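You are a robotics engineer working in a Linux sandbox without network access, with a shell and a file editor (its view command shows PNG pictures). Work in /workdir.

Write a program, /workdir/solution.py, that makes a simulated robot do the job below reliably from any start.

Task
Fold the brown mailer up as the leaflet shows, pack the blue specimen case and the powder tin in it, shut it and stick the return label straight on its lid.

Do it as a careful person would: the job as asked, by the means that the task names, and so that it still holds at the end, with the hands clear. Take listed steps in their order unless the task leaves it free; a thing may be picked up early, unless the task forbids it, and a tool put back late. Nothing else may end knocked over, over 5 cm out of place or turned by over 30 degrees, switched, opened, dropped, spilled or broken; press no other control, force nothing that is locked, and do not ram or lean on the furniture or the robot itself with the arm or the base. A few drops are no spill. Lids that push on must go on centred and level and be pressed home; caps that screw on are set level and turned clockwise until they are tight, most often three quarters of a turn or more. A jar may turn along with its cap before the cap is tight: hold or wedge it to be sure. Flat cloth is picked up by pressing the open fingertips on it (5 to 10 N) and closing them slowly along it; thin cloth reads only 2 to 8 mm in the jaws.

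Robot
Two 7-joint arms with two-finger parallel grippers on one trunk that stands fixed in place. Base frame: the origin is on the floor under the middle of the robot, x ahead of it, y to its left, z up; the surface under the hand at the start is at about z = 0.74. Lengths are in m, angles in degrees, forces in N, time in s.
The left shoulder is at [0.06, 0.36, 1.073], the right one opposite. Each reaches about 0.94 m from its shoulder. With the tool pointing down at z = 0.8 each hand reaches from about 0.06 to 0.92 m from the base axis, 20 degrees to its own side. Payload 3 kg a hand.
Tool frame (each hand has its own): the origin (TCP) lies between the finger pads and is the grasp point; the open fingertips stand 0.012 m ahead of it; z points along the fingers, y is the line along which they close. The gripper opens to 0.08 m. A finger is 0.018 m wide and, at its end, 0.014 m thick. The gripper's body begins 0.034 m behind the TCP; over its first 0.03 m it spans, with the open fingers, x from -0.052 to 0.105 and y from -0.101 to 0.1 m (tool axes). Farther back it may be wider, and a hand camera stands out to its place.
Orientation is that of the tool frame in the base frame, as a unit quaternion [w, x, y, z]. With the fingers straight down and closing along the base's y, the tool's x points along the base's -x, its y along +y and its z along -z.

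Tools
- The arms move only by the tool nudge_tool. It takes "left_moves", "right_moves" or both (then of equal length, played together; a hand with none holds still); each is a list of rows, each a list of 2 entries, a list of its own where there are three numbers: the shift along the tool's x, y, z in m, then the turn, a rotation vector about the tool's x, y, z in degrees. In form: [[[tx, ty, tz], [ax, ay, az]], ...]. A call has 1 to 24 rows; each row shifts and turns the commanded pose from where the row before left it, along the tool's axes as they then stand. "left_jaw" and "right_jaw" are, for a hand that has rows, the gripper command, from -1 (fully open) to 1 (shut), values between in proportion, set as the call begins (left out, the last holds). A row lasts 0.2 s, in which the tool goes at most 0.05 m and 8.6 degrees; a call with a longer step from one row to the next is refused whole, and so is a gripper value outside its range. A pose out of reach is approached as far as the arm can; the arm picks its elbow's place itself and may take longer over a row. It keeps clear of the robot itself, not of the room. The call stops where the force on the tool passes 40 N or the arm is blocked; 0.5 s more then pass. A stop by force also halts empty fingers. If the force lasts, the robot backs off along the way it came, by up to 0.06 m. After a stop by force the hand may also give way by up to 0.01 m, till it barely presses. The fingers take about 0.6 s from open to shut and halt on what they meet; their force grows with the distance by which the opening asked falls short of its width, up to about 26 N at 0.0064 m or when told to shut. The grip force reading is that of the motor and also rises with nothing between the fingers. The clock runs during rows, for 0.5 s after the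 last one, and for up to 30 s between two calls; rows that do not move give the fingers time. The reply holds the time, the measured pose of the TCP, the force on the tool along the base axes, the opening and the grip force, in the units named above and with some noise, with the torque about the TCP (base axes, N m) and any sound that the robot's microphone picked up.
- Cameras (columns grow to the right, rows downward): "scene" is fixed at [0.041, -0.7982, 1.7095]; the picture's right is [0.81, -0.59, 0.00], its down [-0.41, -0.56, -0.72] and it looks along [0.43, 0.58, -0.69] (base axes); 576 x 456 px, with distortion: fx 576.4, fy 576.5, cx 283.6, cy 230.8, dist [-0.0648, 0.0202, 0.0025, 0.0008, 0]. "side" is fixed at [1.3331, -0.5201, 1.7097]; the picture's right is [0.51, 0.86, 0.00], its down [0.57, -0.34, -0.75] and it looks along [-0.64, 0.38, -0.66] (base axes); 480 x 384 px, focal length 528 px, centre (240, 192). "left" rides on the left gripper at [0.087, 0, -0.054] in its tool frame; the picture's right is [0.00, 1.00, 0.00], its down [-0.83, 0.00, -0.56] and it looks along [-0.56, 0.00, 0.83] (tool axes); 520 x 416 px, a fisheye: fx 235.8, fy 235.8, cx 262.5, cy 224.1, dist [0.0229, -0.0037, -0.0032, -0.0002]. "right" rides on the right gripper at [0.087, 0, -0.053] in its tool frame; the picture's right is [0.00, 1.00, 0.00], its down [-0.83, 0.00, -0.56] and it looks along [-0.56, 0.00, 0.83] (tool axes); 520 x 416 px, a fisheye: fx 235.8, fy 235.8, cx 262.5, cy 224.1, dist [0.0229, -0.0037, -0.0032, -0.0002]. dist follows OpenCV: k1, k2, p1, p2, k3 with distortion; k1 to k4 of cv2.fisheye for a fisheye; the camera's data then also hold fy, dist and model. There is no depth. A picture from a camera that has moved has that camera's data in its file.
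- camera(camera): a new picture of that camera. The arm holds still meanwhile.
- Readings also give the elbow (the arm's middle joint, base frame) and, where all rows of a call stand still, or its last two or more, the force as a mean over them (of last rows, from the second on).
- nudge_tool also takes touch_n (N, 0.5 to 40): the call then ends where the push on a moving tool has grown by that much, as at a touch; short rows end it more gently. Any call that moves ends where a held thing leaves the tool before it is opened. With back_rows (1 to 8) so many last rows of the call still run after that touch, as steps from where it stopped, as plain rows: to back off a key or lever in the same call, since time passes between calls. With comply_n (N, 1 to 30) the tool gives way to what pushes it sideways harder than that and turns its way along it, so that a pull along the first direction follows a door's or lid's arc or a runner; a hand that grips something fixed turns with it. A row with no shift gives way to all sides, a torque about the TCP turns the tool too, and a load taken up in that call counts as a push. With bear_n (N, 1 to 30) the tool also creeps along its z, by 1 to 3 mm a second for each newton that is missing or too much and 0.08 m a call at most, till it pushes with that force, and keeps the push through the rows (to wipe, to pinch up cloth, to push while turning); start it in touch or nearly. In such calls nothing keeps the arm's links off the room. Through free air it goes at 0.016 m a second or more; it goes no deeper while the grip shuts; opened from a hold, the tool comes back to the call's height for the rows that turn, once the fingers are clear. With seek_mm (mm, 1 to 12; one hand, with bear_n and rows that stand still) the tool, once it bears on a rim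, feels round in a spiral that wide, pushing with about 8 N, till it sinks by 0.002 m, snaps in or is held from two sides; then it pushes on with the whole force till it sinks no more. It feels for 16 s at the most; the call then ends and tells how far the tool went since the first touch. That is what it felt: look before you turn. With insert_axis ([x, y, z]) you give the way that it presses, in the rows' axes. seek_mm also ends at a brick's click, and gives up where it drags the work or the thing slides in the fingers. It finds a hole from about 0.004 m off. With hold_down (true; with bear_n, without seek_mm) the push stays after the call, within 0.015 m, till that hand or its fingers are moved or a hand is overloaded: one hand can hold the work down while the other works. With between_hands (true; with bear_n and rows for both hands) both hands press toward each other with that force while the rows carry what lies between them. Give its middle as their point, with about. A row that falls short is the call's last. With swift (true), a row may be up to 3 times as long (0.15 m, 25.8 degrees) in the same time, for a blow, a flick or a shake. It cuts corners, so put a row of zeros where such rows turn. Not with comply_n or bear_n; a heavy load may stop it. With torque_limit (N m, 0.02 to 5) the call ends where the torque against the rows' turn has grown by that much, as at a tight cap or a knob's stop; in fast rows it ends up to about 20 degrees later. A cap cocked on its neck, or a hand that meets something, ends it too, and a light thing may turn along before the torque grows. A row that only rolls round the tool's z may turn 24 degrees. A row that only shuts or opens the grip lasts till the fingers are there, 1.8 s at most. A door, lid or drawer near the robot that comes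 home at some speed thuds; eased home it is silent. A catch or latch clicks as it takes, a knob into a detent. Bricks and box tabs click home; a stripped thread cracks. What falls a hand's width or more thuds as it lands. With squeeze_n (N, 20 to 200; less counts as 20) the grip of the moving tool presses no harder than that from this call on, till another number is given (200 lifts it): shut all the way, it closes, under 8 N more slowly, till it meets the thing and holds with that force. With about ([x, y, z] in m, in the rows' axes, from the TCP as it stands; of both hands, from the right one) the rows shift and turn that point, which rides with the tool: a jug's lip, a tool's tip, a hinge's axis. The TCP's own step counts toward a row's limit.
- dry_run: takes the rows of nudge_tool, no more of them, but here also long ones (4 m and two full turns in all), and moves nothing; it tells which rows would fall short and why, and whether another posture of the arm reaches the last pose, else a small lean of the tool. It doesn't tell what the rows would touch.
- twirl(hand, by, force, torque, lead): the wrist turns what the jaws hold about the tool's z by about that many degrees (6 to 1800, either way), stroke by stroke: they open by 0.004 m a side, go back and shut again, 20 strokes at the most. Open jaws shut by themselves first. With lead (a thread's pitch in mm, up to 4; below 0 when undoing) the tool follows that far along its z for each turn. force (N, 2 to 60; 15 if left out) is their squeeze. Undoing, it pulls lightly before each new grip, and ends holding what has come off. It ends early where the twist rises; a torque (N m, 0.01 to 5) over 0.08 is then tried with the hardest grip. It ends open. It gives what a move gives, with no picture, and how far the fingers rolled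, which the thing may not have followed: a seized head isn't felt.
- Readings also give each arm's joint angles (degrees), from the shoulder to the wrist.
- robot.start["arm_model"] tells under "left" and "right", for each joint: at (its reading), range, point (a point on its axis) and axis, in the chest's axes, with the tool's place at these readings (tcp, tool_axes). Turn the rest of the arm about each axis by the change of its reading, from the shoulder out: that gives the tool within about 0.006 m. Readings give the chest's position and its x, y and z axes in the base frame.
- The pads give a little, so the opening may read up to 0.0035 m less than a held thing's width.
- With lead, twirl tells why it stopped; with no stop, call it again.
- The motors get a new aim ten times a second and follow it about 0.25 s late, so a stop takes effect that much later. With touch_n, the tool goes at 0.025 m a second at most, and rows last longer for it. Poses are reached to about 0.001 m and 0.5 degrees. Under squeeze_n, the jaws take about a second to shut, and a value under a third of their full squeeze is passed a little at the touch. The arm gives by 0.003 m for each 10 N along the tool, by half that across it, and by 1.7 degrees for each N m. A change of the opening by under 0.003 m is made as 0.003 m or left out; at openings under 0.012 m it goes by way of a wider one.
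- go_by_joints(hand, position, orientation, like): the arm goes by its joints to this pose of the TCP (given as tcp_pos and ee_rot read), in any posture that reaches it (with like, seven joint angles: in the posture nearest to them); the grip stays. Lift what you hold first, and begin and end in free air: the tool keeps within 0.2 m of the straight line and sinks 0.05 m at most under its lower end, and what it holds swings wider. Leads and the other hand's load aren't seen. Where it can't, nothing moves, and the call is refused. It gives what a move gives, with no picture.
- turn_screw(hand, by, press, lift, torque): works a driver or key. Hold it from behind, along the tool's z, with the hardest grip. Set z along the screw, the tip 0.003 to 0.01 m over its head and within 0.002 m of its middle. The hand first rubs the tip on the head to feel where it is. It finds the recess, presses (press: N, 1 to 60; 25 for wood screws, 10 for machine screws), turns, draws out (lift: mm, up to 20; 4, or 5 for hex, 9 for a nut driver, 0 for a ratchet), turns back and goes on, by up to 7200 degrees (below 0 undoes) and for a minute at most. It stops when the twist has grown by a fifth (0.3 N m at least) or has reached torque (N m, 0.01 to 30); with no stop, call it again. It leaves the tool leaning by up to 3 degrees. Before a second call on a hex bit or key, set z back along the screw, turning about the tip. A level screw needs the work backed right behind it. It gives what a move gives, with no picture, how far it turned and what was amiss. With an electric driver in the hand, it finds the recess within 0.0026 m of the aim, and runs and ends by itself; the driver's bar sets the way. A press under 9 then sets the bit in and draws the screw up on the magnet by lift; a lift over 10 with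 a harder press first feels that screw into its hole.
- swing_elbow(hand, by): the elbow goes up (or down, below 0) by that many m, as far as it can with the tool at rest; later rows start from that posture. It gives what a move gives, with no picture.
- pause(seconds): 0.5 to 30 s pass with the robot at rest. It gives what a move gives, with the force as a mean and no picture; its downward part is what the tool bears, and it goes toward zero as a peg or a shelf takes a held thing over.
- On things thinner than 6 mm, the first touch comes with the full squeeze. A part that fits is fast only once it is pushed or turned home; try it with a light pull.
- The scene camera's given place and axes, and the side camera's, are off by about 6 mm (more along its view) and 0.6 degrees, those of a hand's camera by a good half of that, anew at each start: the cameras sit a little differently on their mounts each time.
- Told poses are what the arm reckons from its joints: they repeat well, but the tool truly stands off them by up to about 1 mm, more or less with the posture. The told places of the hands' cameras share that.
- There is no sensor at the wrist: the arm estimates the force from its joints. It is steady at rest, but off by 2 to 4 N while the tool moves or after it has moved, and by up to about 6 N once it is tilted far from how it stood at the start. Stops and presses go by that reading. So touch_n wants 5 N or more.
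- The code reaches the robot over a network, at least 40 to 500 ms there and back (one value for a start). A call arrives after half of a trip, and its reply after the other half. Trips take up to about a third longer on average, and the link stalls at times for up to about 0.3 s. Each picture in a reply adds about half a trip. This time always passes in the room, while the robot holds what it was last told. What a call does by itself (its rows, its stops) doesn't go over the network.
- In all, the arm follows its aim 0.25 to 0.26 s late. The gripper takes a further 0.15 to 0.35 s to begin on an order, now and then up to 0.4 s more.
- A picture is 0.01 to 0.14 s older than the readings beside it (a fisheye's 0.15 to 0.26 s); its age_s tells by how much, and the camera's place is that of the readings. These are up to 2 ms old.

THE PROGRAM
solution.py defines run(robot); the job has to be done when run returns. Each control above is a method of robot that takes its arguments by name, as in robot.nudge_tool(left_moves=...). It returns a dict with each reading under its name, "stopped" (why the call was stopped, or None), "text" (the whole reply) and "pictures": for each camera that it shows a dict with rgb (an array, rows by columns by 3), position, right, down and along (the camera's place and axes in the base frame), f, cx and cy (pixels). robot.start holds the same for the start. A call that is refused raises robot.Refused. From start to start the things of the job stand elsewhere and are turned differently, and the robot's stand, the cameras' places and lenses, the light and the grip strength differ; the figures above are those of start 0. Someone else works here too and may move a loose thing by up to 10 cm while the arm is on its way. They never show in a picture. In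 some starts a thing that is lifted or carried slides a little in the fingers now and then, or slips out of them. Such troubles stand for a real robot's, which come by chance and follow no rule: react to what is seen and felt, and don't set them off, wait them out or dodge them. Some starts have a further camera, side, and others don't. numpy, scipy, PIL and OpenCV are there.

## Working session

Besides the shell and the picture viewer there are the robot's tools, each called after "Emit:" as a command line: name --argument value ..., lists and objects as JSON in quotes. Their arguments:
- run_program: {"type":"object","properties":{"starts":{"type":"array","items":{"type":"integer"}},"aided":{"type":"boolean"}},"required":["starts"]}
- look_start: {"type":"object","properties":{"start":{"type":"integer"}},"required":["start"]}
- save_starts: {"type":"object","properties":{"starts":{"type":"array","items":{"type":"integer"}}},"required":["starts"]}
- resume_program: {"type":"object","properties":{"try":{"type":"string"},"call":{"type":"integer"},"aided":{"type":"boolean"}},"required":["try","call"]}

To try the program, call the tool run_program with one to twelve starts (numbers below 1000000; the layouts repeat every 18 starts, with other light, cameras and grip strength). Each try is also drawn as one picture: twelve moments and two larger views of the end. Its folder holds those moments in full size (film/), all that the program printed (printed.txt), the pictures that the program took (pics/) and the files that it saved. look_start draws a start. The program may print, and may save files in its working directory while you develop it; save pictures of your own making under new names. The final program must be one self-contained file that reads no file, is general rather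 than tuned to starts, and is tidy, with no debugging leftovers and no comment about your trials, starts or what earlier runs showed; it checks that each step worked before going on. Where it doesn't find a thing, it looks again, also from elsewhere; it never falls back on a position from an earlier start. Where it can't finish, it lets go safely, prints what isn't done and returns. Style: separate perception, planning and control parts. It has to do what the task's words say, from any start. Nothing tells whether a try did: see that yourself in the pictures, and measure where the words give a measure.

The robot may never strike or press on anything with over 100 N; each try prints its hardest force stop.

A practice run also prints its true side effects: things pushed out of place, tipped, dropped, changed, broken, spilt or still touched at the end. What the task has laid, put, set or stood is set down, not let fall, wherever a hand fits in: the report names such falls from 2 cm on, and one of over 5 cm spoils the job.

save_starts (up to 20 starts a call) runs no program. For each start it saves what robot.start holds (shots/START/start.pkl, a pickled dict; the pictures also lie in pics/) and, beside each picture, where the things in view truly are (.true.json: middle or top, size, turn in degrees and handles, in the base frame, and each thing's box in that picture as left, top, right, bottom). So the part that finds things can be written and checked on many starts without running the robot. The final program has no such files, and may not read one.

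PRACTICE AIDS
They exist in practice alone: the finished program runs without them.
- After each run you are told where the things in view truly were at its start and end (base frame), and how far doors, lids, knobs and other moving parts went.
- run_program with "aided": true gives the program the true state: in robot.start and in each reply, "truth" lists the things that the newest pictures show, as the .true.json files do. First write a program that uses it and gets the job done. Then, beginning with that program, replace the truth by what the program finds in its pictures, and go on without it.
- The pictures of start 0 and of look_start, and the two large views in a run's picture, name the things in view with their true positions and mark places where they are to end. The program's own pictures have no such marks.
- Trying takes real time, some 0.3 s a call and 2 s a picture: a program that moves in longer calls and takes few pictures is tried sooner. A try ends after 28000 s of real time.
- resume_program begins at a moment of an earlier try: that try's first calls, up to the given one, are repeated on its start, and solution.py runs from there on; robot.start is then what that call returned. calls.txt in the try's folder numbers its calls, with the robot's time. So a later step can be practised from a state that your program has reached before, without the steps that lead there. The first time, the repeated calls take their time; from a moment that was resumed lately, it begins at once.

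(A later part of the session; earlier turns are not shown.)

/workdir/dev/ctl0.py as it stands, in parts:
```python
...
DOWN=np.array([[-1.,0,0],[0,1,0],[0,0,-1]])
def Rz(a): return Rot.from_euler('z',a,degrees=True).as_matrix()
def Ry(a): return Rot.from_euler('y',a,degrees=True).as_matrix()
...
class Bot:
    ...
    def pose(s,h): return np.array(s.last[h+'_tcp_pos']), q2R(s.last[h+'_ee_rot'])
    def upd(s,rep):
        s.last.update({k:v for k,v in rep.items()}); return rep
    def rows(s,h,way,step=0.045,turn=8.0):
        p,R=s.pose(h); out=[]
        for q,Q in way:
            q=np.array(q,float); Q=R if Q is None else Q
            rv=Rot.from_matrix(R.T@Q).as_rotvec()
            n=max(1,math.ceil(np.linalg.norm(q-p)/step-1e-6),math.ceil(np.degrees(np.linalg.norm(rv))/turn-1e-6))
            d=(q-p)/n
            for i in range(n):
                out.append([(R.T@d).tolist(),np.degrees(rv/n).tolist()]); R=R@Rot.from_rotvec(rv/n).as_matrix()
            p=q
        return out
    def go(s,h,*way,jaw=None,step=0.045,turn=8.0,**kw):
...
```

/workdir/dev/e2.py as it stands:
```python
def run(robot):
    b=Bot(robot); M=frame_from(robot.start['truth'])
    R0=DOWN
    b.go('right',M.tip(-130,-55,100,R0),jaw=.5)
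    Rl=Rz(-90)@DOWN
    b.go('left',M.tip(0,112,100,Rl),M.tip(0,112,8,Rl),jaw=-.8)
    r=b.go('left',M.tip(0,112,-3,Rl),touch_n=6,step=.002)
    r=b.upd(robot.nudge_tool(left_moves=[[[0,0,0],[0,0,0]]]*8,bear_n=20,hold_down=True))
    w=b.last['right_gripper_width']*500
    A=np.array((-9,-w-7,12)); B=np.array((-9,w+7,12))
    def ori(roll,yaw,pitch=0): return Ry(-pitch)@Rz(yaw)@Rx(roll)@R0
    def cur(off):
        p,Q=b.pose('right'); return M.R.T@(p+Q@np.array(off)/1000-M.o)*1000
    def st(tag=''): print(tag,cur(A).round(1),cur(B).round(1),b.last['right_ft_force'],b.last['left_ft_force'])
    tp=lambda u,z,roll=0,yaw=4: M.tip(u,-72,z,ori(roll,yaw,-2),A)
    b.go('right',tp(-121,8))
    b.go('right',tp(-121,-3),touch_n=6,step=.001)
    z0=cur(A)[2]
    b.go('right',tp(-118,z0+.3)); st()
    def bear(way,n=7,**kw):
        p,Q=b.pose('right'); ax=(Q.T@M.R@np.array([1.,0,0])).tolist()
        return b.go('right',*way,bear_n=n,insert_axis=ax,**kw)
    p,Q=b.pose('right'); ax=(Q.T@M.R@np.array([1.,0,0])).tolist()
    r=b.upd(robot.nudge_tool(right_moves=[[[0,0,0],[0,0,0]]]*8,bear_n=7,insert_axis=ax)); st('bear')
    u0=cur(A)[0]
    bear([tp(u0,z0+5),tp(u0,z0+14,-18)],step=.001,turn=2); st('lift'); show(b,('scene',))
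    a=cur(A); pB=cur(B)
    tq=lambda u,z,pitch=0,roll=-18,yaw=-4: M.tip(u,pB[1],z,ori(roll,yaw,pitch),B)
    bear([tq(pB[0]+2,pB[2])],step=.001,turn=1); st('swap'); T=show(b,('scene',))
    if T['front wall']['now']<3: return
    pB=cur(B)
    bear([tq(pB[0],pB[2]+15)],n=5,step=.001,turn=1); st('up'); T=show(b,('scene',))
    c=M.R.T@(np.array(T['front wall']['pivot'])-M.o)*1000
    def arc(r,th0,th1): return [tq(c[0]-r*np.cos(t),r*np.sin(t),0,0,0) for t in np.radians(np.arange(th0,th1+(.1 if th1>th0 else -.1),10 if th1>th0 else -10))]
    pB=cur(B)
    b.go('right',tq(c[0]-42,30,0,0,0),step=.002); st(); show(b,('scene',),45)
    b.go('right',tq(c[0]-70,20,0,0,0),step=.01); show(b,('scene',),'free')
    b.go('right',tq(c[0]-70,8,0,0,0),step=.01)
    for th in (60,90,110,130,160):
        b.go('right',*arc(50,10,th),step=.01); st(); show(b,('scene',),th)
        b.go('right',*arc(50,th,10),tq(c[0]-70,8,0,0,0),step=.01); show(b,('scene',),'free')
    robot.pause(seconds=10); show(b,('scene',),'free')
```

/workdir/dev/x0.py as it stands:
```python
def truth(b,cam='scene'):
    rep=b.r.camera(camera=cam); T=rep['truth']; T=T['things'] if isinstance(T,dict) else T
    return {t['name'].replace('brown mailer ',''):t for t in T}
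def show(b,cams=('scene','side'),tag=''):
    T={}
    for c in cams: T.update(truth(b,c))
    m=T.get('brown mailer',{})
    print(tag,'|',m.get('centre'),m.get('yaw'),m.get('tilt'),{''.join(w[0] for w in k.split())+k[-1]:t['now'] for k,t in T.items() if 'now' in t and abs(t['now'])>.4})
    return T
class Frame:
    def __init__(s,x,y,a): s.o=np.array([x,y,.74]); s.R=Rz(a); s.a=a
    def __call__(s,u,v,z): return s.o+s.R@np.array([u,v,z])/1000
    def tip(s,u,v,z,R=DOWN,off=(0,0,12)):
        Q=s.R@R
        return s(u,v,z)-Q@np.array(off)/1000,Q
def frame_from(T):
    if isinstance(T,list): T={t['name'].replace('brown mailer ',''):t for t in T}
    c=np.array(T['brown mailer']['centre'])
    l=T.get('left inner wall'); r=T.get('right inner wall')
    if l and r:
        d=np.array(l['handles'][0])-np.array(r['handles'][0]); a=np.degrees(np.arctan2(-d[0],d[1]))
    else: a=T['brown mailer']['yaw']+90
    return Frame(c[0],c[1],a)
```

Emit:
run_program --starts '[4]' --aided true

```text
start 4: the program ran to its end; ended at 25 s after 12 calls; force stops 0; side effects: parcel front is still touched; parcel left side is still touched; picture: runs/011_start4/film.png
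truly, at the start (base frame, m): brown mailer middle [0.583, -0.022, 0.741], turned -88.0 degrees; blue specimen case middle [0.539, 0.28, 0.749], turned -106.0 degrees; brown mailer inside top [0.587, -0.022, 0.743], turned -88.0 degrees; powder tin middle [0.678, 0.24, 0.749], turned -88.0 degrees; return label middle [0.605, -0.377, 0.816], turned -83.0 degrees; label feeder middle [0.647, -0.372, 0.777], turned -83.0 degrees; brown mailer right inner wall middle [0.589, -0.211, 0.741], turned to -0.0 degrees (shut 90.0, open 0.0); brown mailer right wall top middle [0.588, -0.177, 0.741], turned to -0.0 degrees (shut 90.0, open 0.0); brown mailer left inner wall middle [0.576, 0.167, 0.741], turned to -0.0 degrees (shut 90.0, open 0.0); brown mailer right outer wall middle [0.587, -0.142, 0.741], turned to -0.0 degrees (shut 90.0, open 0.0); brown mailer right back ear middle [0.668, -0.127, 0.741], turned to 0.0 degrees (shut 90.0, open 0.0); brown mailer left wall top middle [0.578, 0.133, 0.741], turned to -0.0 degrees (shut 90.0, open 0.0); brown mailer right lid wing middle [0.751, -0.116, 0.741], turned to 0.0 degrees (shut 90.0, open 0.0); brown mailer left outer wall middle [0.579, 0.098, 0.741], turned to -0.0 degrees (shut 90.0, open 0.0); brown mailer right front ear middle [0.505, -0.132, 0.741], turned to -0.0 degrees (shut 90.0, open 0.0); brown mailer left front ear middle [0.498, 0.083, 0.741], turned to -0.0 degrees (shut 90.0, open 0.0)
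truly, at the end (base frame, m): brown mailer middle [0.591, -0.021, 0.742], turned -86.0 degrees; blue specimen case middle [0.539, 0.28, 0.749], turned -106.0 degrees; brown mailer inside top [0.595, -0.02, 0.743], turned -86.0 degrees; powder tin middle [0.678, 0.24, 0.749], turned -88.0 degrees; return label middle [0.605, -0.377, 0.816], turned -83.0 degrees; brown mailer left outer wall middle [0.582, 0.099, 0.741], turned to 0.0 degrees (shut 90.0, open 0.0); brown mailer left wall top middle [0.579, 0.134, 0.741], turned to 0.2 degrees (shut 90.0, open 0.0); brown mailer front wall middle [0.509, -0.027, 0.742], turned to 1.2 degrees (shut 90.0, open 0.0); brown mailer right front ear middle [0.518, -0.134, 0.742], turned to -0.0 degrees (shut 90.0, open 0.0); brown mailer left inner wall middle [0.577, 0.168, 0.742], turned to -0.0 degrees (shut 90.0, open 0.0); brown mailer left back ear middle [0.664, 0.093, 0.742], turned to 1.2 degrees (shut 90.0, open 0.0); brown mailer left front ear middle [0.502, 0.08, 0.743], turned to 1.2 degrees (shut 90.0, open 0.0); brown mailer back wall middle [0.674, -0.014, 0.742], turned to -0.0 degrees (shut 90.0, open 0.0); brown mailer right outer wall middle [0.6, -0.14, 0.742], turned to 0.5 degrees (shut 90.0, open 0.0); brown mailer right wall top middle [0.603, -0.175, 0.742], turned to -0.1 degrees (shut 90.0, open 0.0); brown mailer left lid wing middle [0.747, 0.092, 0.742], turned to 1.3 degrees (shut 90.0, open 0.0)
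truly, parts that move: brown mailer right inner wall turns from 90 (shut) to 0 (open) degrees: -0 at the start, -0 to -0 on the way, -0 at the end; brown mailer right wall top turns from 90 (shut) to 0 (open) degrees: -0 at the start, -0.1 to -0 on the way, -0.1 at the end; brown mailer left inner wall turns from 90 (shut) to 0 (open) degrees: -0 at the start, -0 to -0 on the way, -0 at the end; brown mailer right outer wall turns from 90 (shut) to 0 (open) degrees: -0 at the start, -0 to 0.5 on the way, 0.5 at the end; brown mailer right back ear turns from 90 (shut) to 0 (open) degrees: 0 at the start, 0 to 0 on the way, 0 at the end; brown mailer left wall top turns from 90 (shut) to 0 (open) degrees: -0 at the start, -0 to 0.2 on the way, 0.2 at the end; brown mailer right lid wing turns from 90 (shut) to 0 (open) degrees: 0 at the start, 0 to 0 on the way, 0 at the end; brown mailer left outer wall turns from 90 (shut) to 0 (open) degrees: -0 at the start, -0 to 3.8 on the way, 0 at the end
 [-117.4  -72.3    0.9] [-119.9  -38.6    1.2] [-0.6, 0.0, 1.0] [-6.0, 4.6, 19.8]
bear [-111.   -72.9    0.7] [-113.3  -39.2    0.9] [-5.5, -2.6, 4.5] [-3.8, 3.9, 19.7]
lift [-106.9  -72.6   12.8] [-109.6  -40.4    3.1] [-5.4, -2.5, 2.0] [-1.5, 3.6, 19.0]
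 | [0.589, -0.022, 0.747] -87.0 4 {'lowl': 3.8, 'fwl': 2.1, 'lber': 3.5, 'lfer': 3.3, 'llwg': 2.5}
swap [-103.1  -72.2   15.2] [-104.3  -39.9    5.2] [-3.4, 0.6, 0.1] [0.4, -7.7, 21.6]
 | [0.591, -0.021, 0.742] -86.0 0 {'fwl': 1.2, 'lber': 1.2, 'lfer': 1.2, 'rowl': 0.5, 'llwg': 1.3}
```

```bash
cd /workdir; python3 - <<'E'
s=open('dev/e2.py').read()
s=s.replace("""    Rl=Rz(-90)@DOWN
    b.go('left',M.tip(0,112,100,Rl),M.tip(0,112,8,Rl),jaw=-.8)
    r=b.go('left',M.tip(0,112,-3,Rl),touch_n=6,step=.002)""","""    Rl=Rz(-179)@DOWN
    b.go('left',M.tip(42,150,150,Rz(-90)@DOWN),M.tip(42,30,100,Rl),M.tip(42,30,8,Rl),jaw=-.8); print(b.last['left_tcp_pos'])
    r=b.go('left',M.tip(42,30,-3,Rl),touch_n=6,step=.002)""")
s=s.replace("M.tip(-130,-55,100,R0)","M.tip(-150,-45,100,R0)").replace("M.tip(u,-72,z","M.tip(u,-62,z")
s=s.replace("z0+14,-18)","z0+16,-18)")
open('dev/e2.py','w').write(s)
E
cat dev/ctl0.py dev/x0.py dev/e2.py > solution.py
```

```text
(no output)
```

Emit:
run_program --starts '[4]' --aided true

```text
start 4: the program ran to its end; ended at 59 s after 43 calls; force stops 0; side effects: parcel is still touched; picture: runs/012_start4/film.png
truly, at the start (base frame, m): brown mailer middle [0.583, -0.022, 0.741], turned -88.0 degrees; blue specimen case middle [0.539, 0.28, 0.749], turned -106.0 degrees; brown mailer inside top [0.587, -0.022, 0.743], turned -88.0 degrees; powder tin middle [0.678, 0.24, 0.749], turned -88.0 degrees; return label middle [0.605, -0.377, 0.816], turned -83.0 degrees; label feeder middle [0.647, -0.372, 0.777], turned -83.0 degrees; brown mailer right inner wall middle [0.589, -0.211, 0.741], turned to -0.0 degrees (shut 90.0, open 0.0); brown mailer right wall top middle [0.588, -0.177, 0.741], turned to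 -0.0 degrees (shut 90.0, open 0.0); brown mailer left inner wall middle [0.576, 0.167, 0.741], turned to -0.0 degrees (shut 90.0, open 0.0); brown mailer right outer wall middle [0.587, -0.142, 0.741], turned to -0.0 degrees (shut 90.0, open 0.0); brown mailer right back ear middle [0.668, -0.127, 0.741], turned to 0.0 degrees (shut 90.0, open 0.0); brown mailer left wall top middle [0.578, 0.133, 0.741], turned to -0.0 degrees (shut 90.0, open 0.0); brown mailer right lid wing middle [0.751, -0.116, 0.741], turned to 0.0 degrees (shut 90.0, open 0.0); brown mailer left outer wall middle [0.579, 0.098, 0.741], turned to -0.0 degrees (shut 90.0, open 0.0); brown mailer right front ear middle [0.505, -0.132, 0.741], turned to -0.0 degrees (shut 90.0, open 0.0); brown mailer left front ear middle [0.498, 0.083, 0.741], turned to -0.0 degrees (shut 90.0, open 0.0)
truly, at the end (base frame, m): brown mailer middle [0.585, -0.023, 0.741], turned -88.0 degrees; blue specimen case middle [0.539, 0.28, 0.749], turned -106.0 degrees; brown mailer inside top [0.589, -0.023, 0.743], turned -88.0 degrees; powder tin middle [0.678, 0.24, 0.749], turned -88.0 degrees; return label middle [0.605, -0.377, 0.816], turned -83.0 degrees; brown mailer back wall middle [0.668, -0.02, 0.741], turned to 0.0 degrees (shut 90.0, open 0.0); brown mailer front wall middle [0.503, -0.026, 0.742], turned to -0.0 degrees (shut 90.0, open 0.0); brown mailer right front ear middle [0.508, -0.134, 0.742], turned to 0.0 degrees (shut 90.0, open 0.0); brown mailer left back ear middle [0.663, 0.087, 0.742], turned to 0.0 degrees (shut 90.0, open 0.0); brown mailer left outer wall middle [0.581, 0.097, 0.742], turned to 0.0 degrees (shut 90.0, open 0.0); brown mailer lid middle [0.75, -0.018, 0.741],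 turned to -0.0 degrees (shut 90.0, open 0.0); brown mailer left wall top middle [0.58, 0.131, 0.742], turned to -0.0 degrees (shut 90.0, open 0.0); brown mailer left lid wing middle [0.746, 0.082, 0.742], turned to 0.0 degrees (shut 90.0, open 0.0); brown mailer right back ear middle [0.671, -0.128, 0.742], turned to 0.0 degrees (shut 90.0, open 0.0); brown mailer left front ear middle [0.5, 0.081, 0.742], turned to 0.0 degrees (shut 90.0, open 0.0); brown mailer right outer wall middle [0.589, -0.143, 0.742], turned to 0.0 degrees (shut 90.0, open 0.0)
truly, parts that move: brown mailer right inner wall turns from 90 (shut) to 0 (open) degrees: -0 at the start, -0 to -0 on the way, -0 at the end; brown mailer right wall top turns from 90 (shut) to 0 (open) degrees: -0 at the start, -0 to -0 on the way, -0 at the end; brown mailer left inner wall turns from 90 (shut) to 0 (open) degrees: -0 at the start, -0 to -0 on the way, -0 at the end; brown mailer right outer wall turns from 90 (shut) to 0 (open) degrees: -0 at the start, -0 to -0 on the way, 0 at the end; brown mailer right back ear turns from 90 (shut) to 0 (open) degrees: 0 at the start, 0 to 0 on the way, 0 at the end; brown mailer left wall top turns from 90 (shut) to 0 (open) degrees: -0 at the start, -0 to -0 on the way, -0 at the end; brown mailer right lid wing turns from 90 (shut) to 0 (open) degrees: 0 at the start, 0 to 0 on the way, 0 at the end; brown mailer left outer wall turns from 90 (shut) to 0 (open) degrees: -0 at the start, -0 to -0 on the way, 0 at the end
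[0.6246, 0.0089, 0.7605]
 [-117.5  -62.9    1.1] [-119.8  -29.2    1.1] [-1.6, 1.6, 2.4] [-5.6, 6.5, 20.8]
bear [-112.9  -63.2    0.8] [-115.1  -29.4    0.8] [-5.2, -0.4, 3.3] [-3.5, 5.2, 18.4]
lift [-111.8  -62.1    5.9] [-114.2  -28.4    5.1] [-3.8, -2.5, -0.5] [-4.5, 5.3, 19.7]
 | [0.585, -0.023, 0.742] -88.0 0 {'fwl': 3.7}
swap [-111.5  -62.3    5.4] [-113.9  -28.6    4.6] [-5.5, -3.2, 0.5] [-3.4, 4.5, 19.4]
 | [0.585, -0.023, 0.741] -88.0 0 {'fwl': 3.2}
up [-111.4  -62.3    5.4] [-113.8  -28.6    4.6] [-5.3, -3.1, 0.4] [-3.4, 4.4, 19.3]
 | [0.585, -0.023, 0.741] -88.0 0 {'fwl': 3.2}
 [-111.3  -62.3    5.4] [-113.7  -28.6    4.6] [-5.1, -3.2, 0.4] [-3.1, 4.2, 19.0]
45 | [0.585, -0.023, 0.741] -88.0 0 {'fwl': 3.2}
free | [0.585, -0.023, 0.741] -88.0 0 {'fwl': 0.7}
 [-100.4  -61.7   10.6] [-100.4  -27.9   10.4] [-1.8, -0.6, 0.7] [-3.1, 4.3, 19.1]
60 | [0.585, -0.023, 0.741] -88.0 0 {'fwl': 0.7}
free | [0.585, -0.023, 0.741] -88.0 0 {'fwl': 0.7}
 [-97.9 -62.6   8.8] [-97.9 -28.8   9. ] [-1.2, 0.2, 1.1] [-2.7, 4.1, 18.6]
90 | [0.585, -0.023, 0.741] -88.0 0 {'fwl': 0.7}
free | [0.586, -0.023, 0.741] -88.0 0 {'fwl': 0.7}
 [-98.  -62.6   8.9] [-98.  -28.8   9.1] [-1.1, 0.0, 1.0] [-2.9, 4.3, 18.8]
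110 | [0.586, -0.023, 0.741] -88.0 0 {'fwl': 0.7}
free | [0.586, -0.023, 0.741] -88.0 0 {'fwl': 0.7}
 [-98.  -62.6   8.9] [-98.  -28.8   9.1] [-1.3, 0.0, 0.9] [-2.8, 4.1, 18.7]
130 | [0.586, -0.023, 0.741] -88.0 0 {'fwl': 0.7}
free | [0.586, -0.023, 0.741] -88.0 0 {'fwl': 0.7}
 [-98.  -62.6   8.9] [-98.  -28.8   9.1] [-1.1, 0.0, 1.0] [-2.7, 3.9, 18.9]
160 | [0.586, -0.023, 0.741] -88.0 0 {'fwl': 0.7}
free | [0.585, -0.023, 0.741] -88.0 0 {}
free | [0.585, -0.023, 0.741] -88.0 0 {}
```

```bash
cd /workdir; python3 - <<'E'
s=open('dev/ctl0.py').read()
s=s.replace("        p,R=s.pose(h)\n        if s.verbose","        p,R=s.pose(h)\n        x=[l for l in rep['text'].split('\\n') if l.split(':')[0] not in rep]\n        if x and not rep['stopped']: print('NOTE',x)\n        if s.verbose")
open('dev/ctl0.py','w').write(s)
s=open('dev/e2.py').read()
i=s.index("    Rl=Rz(-179)"); j=s.index("    r=b.upd(robot.nudge_tool(left_moves")
s=s[:i]+"""    Rl=Ry(30)@DOWN; o=(-9,0,12)
    b.go('left',M.tip(42,40,100,Rl,o),M.tip(42,40,8,Rl,o),jaw=-.8); print(b.last['left_tcp_pos'])
    r=b.go('left',M.tip(42,40,-3,Rl,o),touch_n=6,step=.002)
"""+s[j:]
s=s.replace("bear_n=20,hold_down=True","bear_n=20,hold_down=True,insert_axis=(Rl.T@np.array([0,0,-1.])).tolist()")
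s=s.replace("    for th in (60,90,110,130,160):\n","    for th in (60,90,110,130,160):\n        if th==90:\n            b.go('left',M.tip(42,40,30,Rl,o),M.tip(150,40,30,Rl,o),M.tip(150,40,8,Rl,o)); b.go('left',M.tip(150,40,-3,Rl,o),touch_n=6,step=.002); b.go('left',M.tip(150,40,0,Rl,o))\n")
open('dev/e2.py','w').write(s)
E
cat dev/ctl0.py dev/x0.py dev/e2.py > solution.py
```

```text
(no output)
```

Emit:
run_program --starts '[4]' --aided true

```text
start 4: the program ran to its end; ended at 23 s after 12 calls; force stops 0; side effects: parcel is still touched; parcel left side is still touched; picture: runs/013_start4/film.png
truly, at the start (base frame, m): brown mailer middle [0.583, -0.022, 0.741], turned -88.0 degrees; blue specimen case middle [0.539, 0.28, 0.749], turned -106.0 degrees; brown mailer inside top [0.587, -0.022, 0.743], turned -88.0 degrees; powder tin middle [0.678, 0.24, 0.749], turned -88.0 degrees; return label middle [0.605, -0.377, 0.816], turned -83.0 degrees; label feeder middle [0.647, -0.372, 0.777], turned -83.0 degrees; brown mailer right inner wall middle [0.589, -0.211, 0.741], turned to -0.0 degrees (shut 90.0, open 0.0); brown mailer right wall top middle [0.588, -0.177, 0.741], turned to -0.0 degrees (shut 90.0, open 0.0); brown mailer left inner wall middle [0.576, 0.167, 0.741], turned to -0.0 degrees (shut 90.0, open 0.0); brown mailer right outer wall middle [0.587, -0.142, 0.741], turned to -0.0 degrees (shut 90.0, open 0.0); brown mailer right back ear middle [0.668, -0.127, 0.741], turned to 0.0 degrees (shut 90.0, open 0.0); brown mailer left wall top middle [0.578, 0.133, 0.741], turned to -0.0 degrees (shut 90.0, open 0.0); brown mailer right lid wing middle [0.751, -0.116, 0.741], turned to 0.0 degrees (shut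 90.0, open 0.0); brown mailer left outer wall middle [0.579, 0.098, 0.741], turned to -0.0 degrees (shut 90.0, open 0.0); brown mailer right front ear middle [0.505, -0.132, 0.741], turned to -0.0 degrees (shut 90.0, open 0.0); brown mailer left front ear middle [0.498, 0.083, 0.741], turned to -0.0 degrees (shut 90.0, open 0.0)
truly, at the end (base frame, m): brown mailer middle [0.588, -0.023, 0.741], turned -88.0 degrees; blue specimen case middle [0.539, 0.28, 0.749], turned -106.0 degrees; brown mailer inside top [0.592, -0.023, 0.743], turned -88.0 degrees; powder tin middle [0.678, 0.24, 0.749], turned -88.0 degrees; return label middle [0.605, -0.377, 0.816], turned -83.0 degrees; brown mailer front wall middle [0.505, -0.026, 0.742], turned to 0.3 degrees (shut 90.0, open 0.0); brown mailer back wall middle [0.671, -0.019, 0.741], turned to 0.0 degrees (shut 90.0, open 0.0); brown mailer right front ear middle [0.511, -0.134, 0.742], turned to -0.0 degrees (shut 90.0, open 0.0); brown mailer left back ear middle [0.664, 0.088, 0.742], turned to 0.0 degrees (shut 90.0, open 0.0); brown mailer left outer wall middle [0.582, 0.097, 0.742], turned to 0.0 degrees (shut 90.0, open 0.0); brown mailer left wall top middle [0.581, 0.132, 0.742], turned to -0.0 degrees (shut 90.0, open 0.0); brown mailer lid middle [0.752, -0.016, 0.742], turned to 0.0 degrees (shut 90.0, open 0.0); brown mailer right outer wall middle [0.593, -0.143, 0.742], turned to 0.2 degrees (shut 90.0, open 0.0); brown mailer left lid wing middle [0.747, 0.084, 0.742], turned to 0.0 degrees (shut 90.0, open 0.0); brown mailer left front ear middle [0.502, 0.081, 0.742], turned to -0.0 degrees (shut 90.0, open 0.0); brown mailer right back ear middle [0.674, -0.127, 0.742], turned to 0.0 degrees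 (shut 90.0, open 0.0)
truly, parts that move: brown mailer right inner wall turns from 90 (shut) to 0 (open) degrees: -0 at the start, -0 to -0 on the way, -0 at the end; brown mailer right wall top turns from 90 (shut) to 0 (open) degrees: -0 at the start, -0 to -0 on the way, -0 at the end; brown mailer left inner wall turns from 90 (shut) to 0 (open) degrees: -0 at the start, -0 to -0 on the way, -0 at the end; brown mailer right outer wall turns from 90 (shut) to 0 (open) degrees: -0 at the start, -0 to 0.2 on the way, 0.2 at the end; brown mailer right back ear turns from 90 (shut) to 0 (open) degrees: 0 at the start, 0 to 0 on the way, 0 at the end; brown mailer left wall top turns from 90 (shut) to 0 (open) degrees: -0 at the start, -0 to -0 on the way, -0 at the end; brown mailer right lid wing turns from 90 (shut) to 0 (open) degrees: 0 at the start, 0 to 0 on the way, 0 at the end; brown mailer left outer wall turns from 90 (shut) to 0 (open) degrees: -0 at the start, -0 to -0 on the way, 0 at the end
[0.622, 0.0199, 0.7621]
 [-117.7  -63.     0.8] [-120.   -29.3    1. ] [-1.8, -0.3, 1.6] [-5.7, 4.0, 19.9]
bear [-110.9  -63.6    0.5] [-113.1  -29.9    0.4] [-4.7, -0.3, 3.2] [-1.5, 2.6, 17.7]
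lift [-101.1  -60.6   16.6] [-103.8  -28.5    6.3] [-1.5, -0.4, 1.4] [0.1, 2.2, 20.5]
 | [0.588, -0.023, 0.741] -88.0 0 {}
swap [-94.7 -62.3  17.4] [-92.5 -30.3   6.8] [-1.0, -1.2, 0.6] [0.2, 1.3, 20.5]
 | [0.588, -0.023, 0.741] -88.0 0 {}
```

```bash
cd /workdir; cat > dev/e4.py <<'E'
def run(robot):
    b=Bot(robot); M=frame_from(robot.start['truth'])
    b.go('right',M.tip(0,0,60),M.tip(0,0,8))
    b.go('right',M.tip(0,0,-3),touch_n=6,step=.002)
    b.go('right',M.tip(0,0,.5))
    b.go('right',M.tip(-95,0,.5),step=.01); print(b.last['right_ft_force'])
    b.go('right',M.tip(-95,0,60),M.tip(-150,-40,100))
    T=show(b); M=Frame(*T['brown mailer']['centre'][:2],M.a)
    def wall(th,r=48,n=0,v=-40):
        t=np.radians(th); R=Ry(th-90)@Rz(90)@DOWN
        return M(-51.5-r*np.cos(t)+n*np.sin(t),v,1.5+r*np.sin(t)+n*np.cos(t)),M.R@R
    p,R=wall(45)
    b.go('right',M.tip(-150,-40,100,Rz(90)@DOWN),(p+[-.04,0,.03],R),(p+[-.03,0,-.02],R),(p+[-.004,0,-.012],R),step=.02)
    show(b)
    b.go('right',(p,R),step=.003); show(b)
    for j in (-.5,0,.5,1): b.go('right',(p,R),jaw=j); show(b,('side',),j)
    def meas(tag):
        r=b.upd(robot.pause(seconds=.6)); print(r['right_ft_force'],r['right_wrist_torque'],r['right_gripper_width'],r['right_grasp_force']); return show(b,('side','scene'),tag)
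    cur=45
    for th in (45,70,90,110,130):
        b.go('right',*[wall(a) for a in np.linspace(cur,th,8)],step=.01); meas(th)
        b.go('right',wall(th),jaw=-.4); meas('open')
        b.go('right',*[wall(a) for a in np.linspace(th,max(45,th-35),5)],jaw=-1,step=.01); T=meas('free')
        cur=max(45,T['front wall']['now'])
        b.go('right',wall(cur),step=.01); b.go('right',wall(cur),jaw=1)
    b.go('right',wall(cur),jaw=-1); meas('free'); robot.pause(seconds=20); meas('20s')
E
cat dev/ctl0.py dev/x0.py dev/e4.py > solution.py
```

```text
(no output)
```

Emit:
run_program --starts '[0]' --aided true

```text
start 0: the program ran to its end; ended at 141 s after 99 calls; force stops 0; side effects: none; picture: runs/014_start0/film.png
truly, at the start (base frame, m): brown mailer middle [0.535, -0.007, 0.741], turned -93.0 degrees; blue specimen case middle [0.519, 0.277, 0.749], turned -102.0 degrees; brown mailer inside top [0.539, -0.007, 0.743], turned -93.0 degrees; powder tin middle [0.634, 0.325, 0.749], turned -96.0 degrees; return label middle [0.531, -0.348, 0.816], turned -86.0 degrees; brown mailer right wall top middle [0.526, -0.162, 0.741], turned to -0.0 degrees (shut 90.0, open 0.0); brown mailer right outer wall middle [0.528, -0.127, 0.741], turned to -0.0 degrees (shut 90.0, open 0.0); brown mailer right inner wall middle [0.524, -0.196, 0.741], turned to -0.0 degrees (shut 90.0, open 0.0); brown mailer right front ear middle [0.447, -0.11, 0.741], turned to -0.0 degrees (shut 90.0, open 0.0); brown mailer right back ear middle [0.61, -0.119, 0.741], turned to 0.0 degrees (shut 90.0, open 0.0); label feeder middle [0.574, -0.346, 0.777], turned -86.0 degrees; brown mailer left inner wall middle [0.545, 0.181, 0.741], turned to -0.0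 degrees (shut 90.0, open 0.0); brown mailer front wall middle [0.452, -0.002, 0.741], turned to 0.0 degrees (shut 90.0, open 0.0); brown mailer back wall middle [0.618, -0.012, 0.741], turned to -0.0 degrees (shut 90.0, open 0.0); brown mailer left wall top middle [0.543, 0.147, 0.741], turned to -0.0 degrees (shut 90.0, open 0.0); brown mailer right lid wing middle [0.693, -0.116, 0.741], turned to 0.0 degrees (shut 90.0, open 0.0)
truly, at the end (base frame, m): brown mailer middle [0.52, -0.003, 0.742], turned -92.0 degrees; blue specimen case middle [0.519, 0.277, 0.749], turned -102.0 degrees; brown mailer inside top [0.524, -0.003, 0.743], turned -92.0 degrees; powder tin middle [0.634, 0.325, 0.749], turned -96.0 degrees; return label middle [0.531, -0.348, 0.816], turned -86.0 degrees; brown mailer front wall middle [0.437, 0.0, 0.742], turned to 0.1 degrees (shut 90.0, open 0.0); brown mailer right front ear middle [0.434, -0.107, 0.742], turned to 0.1 degrees (shut 90.0, open 0.0); brown mailer right outer wall middle [0.515, -0.123, 0.742], turned to 0.0 degrees (shut 90.0, open 0.0); brown mailer left front ear middle [0.442, 0.108, 0.742], turned to 0.1 degrees (shut 90.0, open 0.0); brown mailer right wall top middle [0.514, -0.157, 0.742], turned to -0.0 degrees (shut 90.0, open 0.0); brown mailer right inner wall middle [0.513, -0.191, 0.742], turned to 0.0 degrees (shut 90.0, open 0.0); brown mailer left outer wall middle [0.524, 0.117, 0.742], turned to 0.2 degrees (shut 90.0, open 0.0); brown mailer back wall middle [0.603, -0.006, 0.742], turned to 0.0 degrees (shut 90.0, open 0.0); brown mailer right back ear middle [0.597, -0.113, 0.742], turned to 0.0 degrees (shut 90.0, open 0.0); brown mailer left wall top middle [0.525, 0.152, 0.742], turned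 to -0.0 degrees (shut 90.0, open 0.0); brown mailer left back ear middle [0.605, 0.102, 0.742], turned to 0.2 degrees (shut 90.0, open 0.0)
truly, parts that move: brown mailer right wall top turns from 90 (shut) to 0 (open) degrees: -0 at the start, -0 to -0 on the way, -0 at the end; brown mailer right outer wall turns from 90 (shut) to 0 (open) degrees: -0 at the start, -0 to 0.1 on the way, 0 at the end; brown mailer right inner wall turns from 90 (shut) to 0 (open) degrees: -0 at the start, -0 to -0 on the way, 0 at the end; brown mailer right front ear turns from 90 (shut) to 0 (open) degrees: -0 at the start, -0 to 0.1 on the way, 0.1 at the end; brown mailer right back ear turns from 90 (shut) to 0 (open) degrees: 0 at the start, 0 to 0 on the way, 0 at the end; brown mailer left inner wall turns from 90 (shut) to 0 (open) degrees: -0 at the start, -0 to -0 on the way, -0 at the end; brown mailer front wall turns from 90 (shut) to 0 (open) degrees: 0 at the start, 0 to 0.1 on the way, 0.1 at the end; brown mailer back wall turns from 90 (shut) to 0 (open) degrees: -0 at the start, -0 to 1 on the way, 0 at the end
[7.7, -1.5, 11.9]
 | [0.474, -0.003, 0.742] -94.0 0 {}
 | [0.474, -0.003, 0.742] -94.0 0 {}
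 | [0.476, -0.003, 0.745] -94.0 1 {}
-0.5 | [0.486, -0.003, 0.747] -93.0 2 {'bwl': 0.7}
0 | [0.495, -0.002, 0.75] -93.0 3 {'bwl': 0.9}
0.5 | [0.503, -0.002, 0.754] -93.0 4 {'bwl': 1.0}
1 | [0.51, -0.003, 0.742] -92.0 0 {}
[3.4, -0.9, 1.7] [0.33, 0.14, 0.15] 0.0 19.3
45 | [0.51, -0.003, 0.742] -92.0 0 {}
[3.7, -0.6, 1.9] [0.42, 0.18, 0.14] 0.0559 0.1
open | [0.51, -0.003, 0.742] -92.0 0 {}
[3.2, -1.9, 1.6] [0.43, 0.19, 0.18] 0.0798 0.1
free | [0.51, -0.003, 0.742] -92.0 0 {}
[2.7, 1.2, 0.3] [0.02, 0.25, 0.07] 0.0 20.1
70 | [0.51, -0.003, 0.742] -92.0 0 {}
[2.5, 0.8, 0.8] [0.02, 0.22, 0.03] 0.0562 0.1
open | [0.51, -0.003, 0.742] -92.0 0 {}
[5.3, -0.9, -0.2] [0.26, 0.49, 0.08] 0.0801 0.0
free | [0.51, -0.003, 0.742] -92.0 0 {}
[0.8, -0.1, -0.4] [0.12, 0.09, 0.04] 0.0 20.6
90 | [0.51, -0.003, 0.742] -92.0 0 {}
[0.8, -0.1, -0.4] [0.13, 0.08, 0.04] 0.0562 0.0
open | [0.51, -0.003, 0.742] -92.0 0 {}
[3.4, 1.4, 0.8] [0.11, 0.15, -0.12] 0.0801 0.0
free | [0.51, -0.003, 0.742] -92.0 0 {}
[-1.2, -0.4, 0.5] [0.23, -0.19, -0.04] 0.0 20.2
110 | [0.51, -0.003, 0.742] -92.0 0 {}
[-0.3, -0.7, 1.0] [0.31, -0.12, -0.09] 0.0556 0.0
open | [0.51, -0.003, 0.742] -92.0 0 {}
[3.1, 2.4, 1.5] [-0.03, 0.26, -0.11] 0.0798 0.0
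free | [0.51, -0.003, 0.742] -92.0 0 {}
[-2.2, -0.6, 0.8] [0.19, -0.28, -0.07] 0.0 20.0
130 | [0.51, -0.003, 0.742] -92.0 0 {}
[-2.4, -0.4, 3.9] [0.29, -0.32, -0.22] 0.0559 0.1
open | [0.512, -0.003, 0.741] -92.0 0 {}
[1.0, -0.2, -0.8] [0.21, 0.04, -0.08] 0.0798 0.1
free | [0.52, -0.003, 0.742] -92.0 0 {}
[3.5, 1.0, -1.3] [0.02, 0.06, 0.01] 0.0798 0.1
free | [0.52, -0.003, 0.742] -92.0 0 {}
[3.5, 0.9, -1.3] [0.04, 0.04, 0.0] 0.0798 0.1
20s | [0.52, -0.003, 0.742] -92.0 0 {}
```

```bash
cd /workdir; cat > dev/e4.py <<'E'
def run(robot):
    b=Bot(robot); M=frame_from(robot.start['truth'])
    b.go('right',M.tip(30,0,60),M.tip(30,0,8))
    b.go('right',M.tip(30,0,-3),touch_n=6,step=.002)
    b.go('right',M.tip(30,0,-2))
    u=30; x=M.o[0]
    for k in range(5):
        u-=(x-.432)*1000
        b.go('right',M.tip(u,0,-2),step=.01); T=show(b,('side',),b.last['right_ft_force']); x=T['brown mailer']['centre'][0]
        if x<.436: break
    b.go('right',M.tip(u,0,60),M.tip(-150,-40,100))
    T=show(b); M=frame_from(T)
    Rl=Rz(-90)@DOWN
    b.go('left',M.tip(0,130,100,Rl),M.tip(0,130,8,Rl),jaw=-.8)
    r=b.go('left',M.tip(0,130,-3,Rl),touch_n=6,step=.002)
    r=b.upd(robot.nudge_tool(left_moves=[[[0,0,0],[0,0,0]]]*8,bear_n=20,hold_down=True))
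    def wall(th,r=48,n=0,v=-50):
        t=np.radians(th); R=Ry(th-90)@Rz(90)@DOWN
        return M(-51.5-r*np.cos(t)+n*np.sin(t),v,1.5+r*np.sin(t)+n*np.cos(t)),M.R@R
    p,R=wall(35,45)
    b.go('right',M.tip(-150,-50,100,Rz(90)@DOWN),(p+[-.04,0,.03],R),(p+[-.03,0,-.01],R),(p+[-.0,0,-.005],R),step=.02)
    show(b)
    b.go('right',(p,R),step=.003)
    for j in (-.5,0,.5,1): b.go('right',(p,R),jaw=j); T=show(b,('side',),j)
    if b.last['right_gripper_width']<.0003: return
    def meas(tag):
        r=b.upd(robot.pause(seconds=.6)); print(r['right_ft_force'],r['right_wrist_torque'],r['right_gripper_width'],r['right_grasp_force']); return show(b,('side',),tag)
    cur=35
    for th in (35,60,90,110,130):
        b.go('right',*[wall(a) for a in np.linspace(cur,th,8)],step=.01); meas(th)
        b.go('right',wall(th),jaw=-1); T=meas('open')
        if th>50: b.go('right',*[wall(a) for a in np.linspace(th,max(35,th-35),5)],jaw=-1,step=.01); T=meas('free')
        cur=max(35,T['front wall']['now'])
        b.go('right',wall(cur),step=.01); b.go('right',wall(cur),jaw=1)
    b.go('right',wall(cur),jaw=-1); meas('free'); robot.pause(seconds=10); meas('10s')
E
cat dev/ctl0.py dev/x0.py dev/e4.py > solution.py
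```

```text
(no output)
```

Emit:
run_program --starts '[0]' --aided true

```text
start 0: the program ran to its end; ended at 128 s after 83 calls; force stops 1, the hardest at 52 N; side effects: parcel left side is still touched; picture: runs/015_start0/film.png
truly, at the start (base frame, m): brown mailer middle [0.535, -0.007, 0.741], turned -93.0 degrees; blue specimen case middle [0.519, 0.277, 0.749], turned -102.0 degrees; brown mailer inside top [0.539, -0.007, 0.743], turned -93.0 degrees; powder tin middle [0.634, 0.325, 0.749], turned -96.0 degrees; return label middle [0.531, -0.348, 0.816], turned -86.0 degrees; brown mailer right wall top middle [0.526, -0.162, 0.741], turned to -0.0 degrees (shut 90.0, open 0.0); brown mailer right outer wall middle [0.528, -0.127, 0.741], turned to -0.0 degrees (shut 90.0, open 0.0); brown mailer right inner wall middle [0.524, -0.196, 0.741], turned to -0.0 degrees (shut 90.0, open 0.0); brown mailer right front ear middle [0.447, -0.11, 0.741], turned to -0.0 degrees (shut 90.0, open 0.0); brown mailer right back ear middle [0.61, -0.119, 0.741], turned to 0.0 degrees (shut 90.0, open 0.0); label feeder middle [0.574, -0.346, 0.777], turned -86.0 degrees; brown mailer left inner wall middle [0.545, 0.181, 0.741], turned to -0.0 degrees (shut 90.0, open 0.0); brown mailer front wall middle [0.452, -0.002, 0.741], turned to 0.0 degrees (shut 90.0, open 0.0); brown mailer back wall middle [0.618, -0.012, 0.741], turned to -0.0 degrees (shut 90.0, open 0.0); brown mailer left wall top middle [0.543, 0.147, 0.741], turned to -0.0 degrees (shut 90.0, open 0.0); brown mailer right lid wing middle [0.693, -0.116, 0.741], turned to 0.0 degrees (shut 90.0, open 0.0)
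truly, at the end (base frame, m): brown mailer middle [0.429, -0.007, 0.742], turned -93.0 degrees; blue specimen case middle [0.519, 0.277, 0.749], turned -102.0 degrees; brown mailer inside top [0.433, -0.007, 0.743], turned -93.0 degrees; powder tin middle [0.634, 0.325, 0.749], turned -96.0 degrees; return label middle [0.531, -0.348, 0.816], turned -86.0 degrees; brown mailer left outer wall middle [0.435, 0.113, 0.741], turned to -0.0 degrees (shut 90.0, open 0.0); brown mailer left wall top middle [0.437, 0.148, 0.742], turned to 1.1 degrees (shut 90.0, open 0.0); brown mailer front wall middle [0.367, -0.003, 0.771], turned to 71.5 degrees (shut 90.0, open 0.0); brown mailer left inner wall middle [0.439, 0.182, 0.742], turned to -0.0 degrees (shut 90.0, open 0.0); brown mailer right front ear middle [0.362, -0.111, 0.77], turned to 0.0 degrees (shut 90.0, open 0.0); brown mailer left front ear middle [0.364, 0.102, 0.767], turned to -24.6 degrees (shut 90.0, open 0.0); brown mailer left back ear middle [0.516, 0.096, 0.742], turned to 0.7 degrees (shut 90.0, open 0.0); brown mailer right outer wall middle [0.422, -0.127, 0.742], turned to 0.1 degrees (shut 90.0, open 0.0); brown mailer right wall top middle [0.42, -0.161, 0.742], turned to 0.1 degrees (shut 90.0, open 0.0); brown mailer back wall middle [0.512, -0.011, 0.742], turned to -0.0 degrees (shut 90.0, open 0.0); brown mailer right inner wall middle [0.418, -0.195, 0.742], turned to 0.1 degrees (shut 90.0, open 0.0)
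truly, parts that move: brown mailer right wall top turns from 90 (shut) to 0 (open) degrees: -0 at the start, -0 to 0.2 on the way, 0.1 at the end; brown mailer right outer wall turns from 90 (shut) to 0 (open) degrees: -0 at the start, -0.3 to 0.5 on the way, 0.1 at the end; brown mailer right inner wall turns from 90 (shut) to 0 (open) degrees: -0 at the start, -0 to 0.2 on the way, 0.1 at the end; brown mailer right front ear turns from 90 (shut) to 0 (open) degrees: -0 at the start, -0 to -0 on the way, 0 at the end; brown mailer right back ear turns from 90 (shut) to 0 (open) degrees: 0 at the start, 0 to 0.5 on the way, 0.5 at the end; brown mailer left inner wall turns from 90 (shut) to 0 (open) degrees: -0 at the start, -0 to -0 on the way, -0 at the end; brown mailer front wall turns from 90 (shut) to 0 (open) degrees: 0 at the start, 0 to 130.5 on the way, 71.5 at the end; brown mailer back wall turns from 90 (shut) to 0 (open) degrees: -0 at the start, -0.1 to 1.3 on the way, -0 at the end
r': 7.3, 'bwl': 1.3}
1 | [0.426, -0.001, 0.744] -94.0 1 {'lowl': 1.3, 'fwl': 33.8, 'lfer': 0.9, 'lber': 1.4}
[7.5, 0.1, -2.3] [-0.13, -0.09, -0.09] 0.0029 25.5
35 | [0.425, -0.001, 0.744] -95.0 2 {'lowl': 1.8, 'fwl': 34.1, 'lfer': 0.9, 'lber': 1.7}
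[4.2, 0.6, -0.7] [0.22, 0.02, -0.15] 0.0801 0.0
open | [0.426, -0.002, 0.742] -94.0 0 {'fwl': 16.6, 'lfer': 1.3, 'lber': 1.2}
[4.0, 0.3, -3.9] [-0.03, -0.3, 0.0] 0.0029 26.1
60 | [0.426, -0.002, 0.746] -94.0 3 {'lowl': 2.6, 'fwl': 58.1, 'lfer': 0.7, 'lber': 2.5}
[2.0, 0.8, 1.0] [0.16, 0.09, -0.06] 0.0801 0.0
open | [0.427, -0.002, 0.742] -94.0 0 {'fwl': 29.8, 'lfer': 1.4, 'lber': 1.4}
[4.0, -1.0, -0.4] [0.33, 0.16, 0.08] 0.0801 0.1
free | [0.427, -0.002, 0.742] -94.0 0 {'fwl': 29.8, 'lfer': 1.4, 'lber': 1.4}
[-0.2, -0.7, -0.4] [-0.18, -0.38, 0.17] 0.0034 25.9
90 | [0.431, -0.003, 0.744] -93.0 1 {'lowl': 1.3, 'fwl': 85.4, 'lfer': -29.9, 'lber': 1.4}
[0.2, -1.1, 0.3] [0.26, -0.05, 0.0] 0.0796 0.0
open | [0.434, -0.004, 0.742] -92.0 0 {'fwl': 48.3, 'lfer': -6.3, 'lber': 1.3}
[2.8, 0.5, 1.2] [0.28, 0.18, -0.01] 0.0796 0.1
free | [0.434, -0.004, 0.742] -92.0 0 {'fwl': 48.2, 'lfer': -6.2, 'lber': 1.3, 'llwg': 1.4}
[-0.8, -2.4, 24.3] [0.29, -0.58, 0.22] 0.0042 26.1
110 | [0.433, -0.004, 0.741] -92.0 0 {'fwl': 103.9, 'lfer': -40.6, 'lber': 1.3}
[-0.1, -1.3, 0.6] [0.23, 0.07, -0.16] 0.0801 0.2
open | [0.435, -0.005, 0.742] -91.0 0 {'fwl': 67.0, 'lfer': -19.3, 'lber': 1.3}
[1.9, 1.5, -0.3] [-0.03, 0.18, 0.02] 0.0801 0.0
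free | [0.435, -0.005, 0.741] -91.0 0 {'fwl': 67.0, 'lfer': -19.3, 'lber': 1.3, 'llwg': 1.4}
[2.5, -1.1, 12.0] [0.46, -0.28, -0.08] 0.0029 26.5
130 | [0.427, -0.006, 0.741] -92.0 0 {'lwtp': 1.2, 'fwl': 130.5, 'lfer': -50.0, 'lber': 0.7, 'rber': 0.5}
[-16.0, -4.2, 33.9] [0.15, -0.58, -0.19] 0.0733 0.0
open | [0.429, -0.005, 0.741] -92.0 0 {'lwtp': 1.1, 'fwl': 103.3, 'lfer': -47.6, 'lber': 0.7, 'rber': 0.5}
right p [ 0.3989 -0.0487  0.7848] err [20.8 -0.2 -4.5] F [-3.4, -3.6, 13.9] w 0.078 stopped in row 2 (right hand): the force on the tool passed its limit at 52 N (the reading
[-2.9, -2.7, 12.8] [0.19, -0.49, -0.1] 0.0723 0.1
free | [0.433, -0.005, 0.741] -91.0 0 {'lwtp': 1.1, 'fwl': 79.1, 'lfer': -24.6, 'lber': 0.7, 'rber': 0.5}
[1.7, 2.8, 0.1] [-0.02, 0.08, -0.12] 0.0801 0.1
free | [0.429, -0.007, 0.742] -93.0 0 {'lwtp': 1.1, 'fwl': 71.5, 'lfer': -24.6, 'lber': 0.7}
[1.7, 2.8, 0.1] [-0.02, 0.09, -0.12] 0.0801 0.0
10s | [0.429, -0.007, 0.742] -93.0 0 {'lwtp': 1.1, 'fwl': 71.5, 'lfer': -24.6, 'lber': 0.7}
```

```bash
cd /workdir; sed -n '14,34p' runs/015_start0/calls.txt | tr '\n' ';'; head -12 runs/015_start0/printed.txt | cut -c1-150
```

```text
14 26.9 s nudge_tool;15 27.2 s camera;16 27.7 s camera;17 31.0 s nudge_tool;18 32.6 s nudge_tool;19 32.9 s camera;20 34.6 s nudge_tool;21 34.9 s camera;22 36.6 s nudge_tool;23 36.9 s camera;24 38.6 s nudge_tool;25 38.9 s camera;26 41.5 s nudge_tool;27 43.0 s pause;28 43.3 s camera;29 45.0 s nudge_tool;30 46.4 s pause;31 46.7 s camera;32 47.9 s nudge_tool;33 49.4 s nudge_tool;34 51.9 s nudge_tool;[8.3, 0.1, 18.4] | [0.453, -0.002, 0.741] -93.0 0 {}
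[12.2, -1.0, 28.0] | [0.432, 0.0, 0.741] -94.0 0 {}
 | [0.428, -0.001, 0.742] -93.0 0 {}
 | [0.428, -0.001, 0.741] -93.0 0 {}
-0.5 | [0.429, -0.001, 0.744] -93.0 2 {'lowl': 1.6, 'fwl': 1.7, 'lfer': 1.4, 'lber': 1.5}
0 | [0.429, 0.0, 0.75] -93.0 5 {'lowl': 5.3, 'fwl': 3.0, 'lfer': 4.7, 'lber': 4.9, 'bwl': 0.6}
0.5 | [0.429, 0.0, 0.754] -93.0 8 {'lowl': 8.1, 'fwl': 4.0, 'lfer': 7.1, 'lber': 7.3, 'bwl': 1.3}
1 | [0.426, -0.001, 0.744] -94.0 1 {'lowl': 1.3, 'fwl': 33.8, 'lfer': 0.9, 'lber': 1.4}
[7.5, 0.1, -2.3] [-0.13, -0.09, -0.09] 0.0029 25.5
35 | [0.425, -0.001, 0.744] -95.0 2 {'lowl': 1.8, 'fwl': 34.1, 'lfer': 0.9, 'lber': 1.7}
[4.2, 0.6, -0.7] [0.22, 0.02, -0.15] 0.0801 0.0
open | [0.426, -0.002, 0.742] -94.0 0 {'fwl': 16.6, 'lfer': 1.3, 'lber': 1.2}
```

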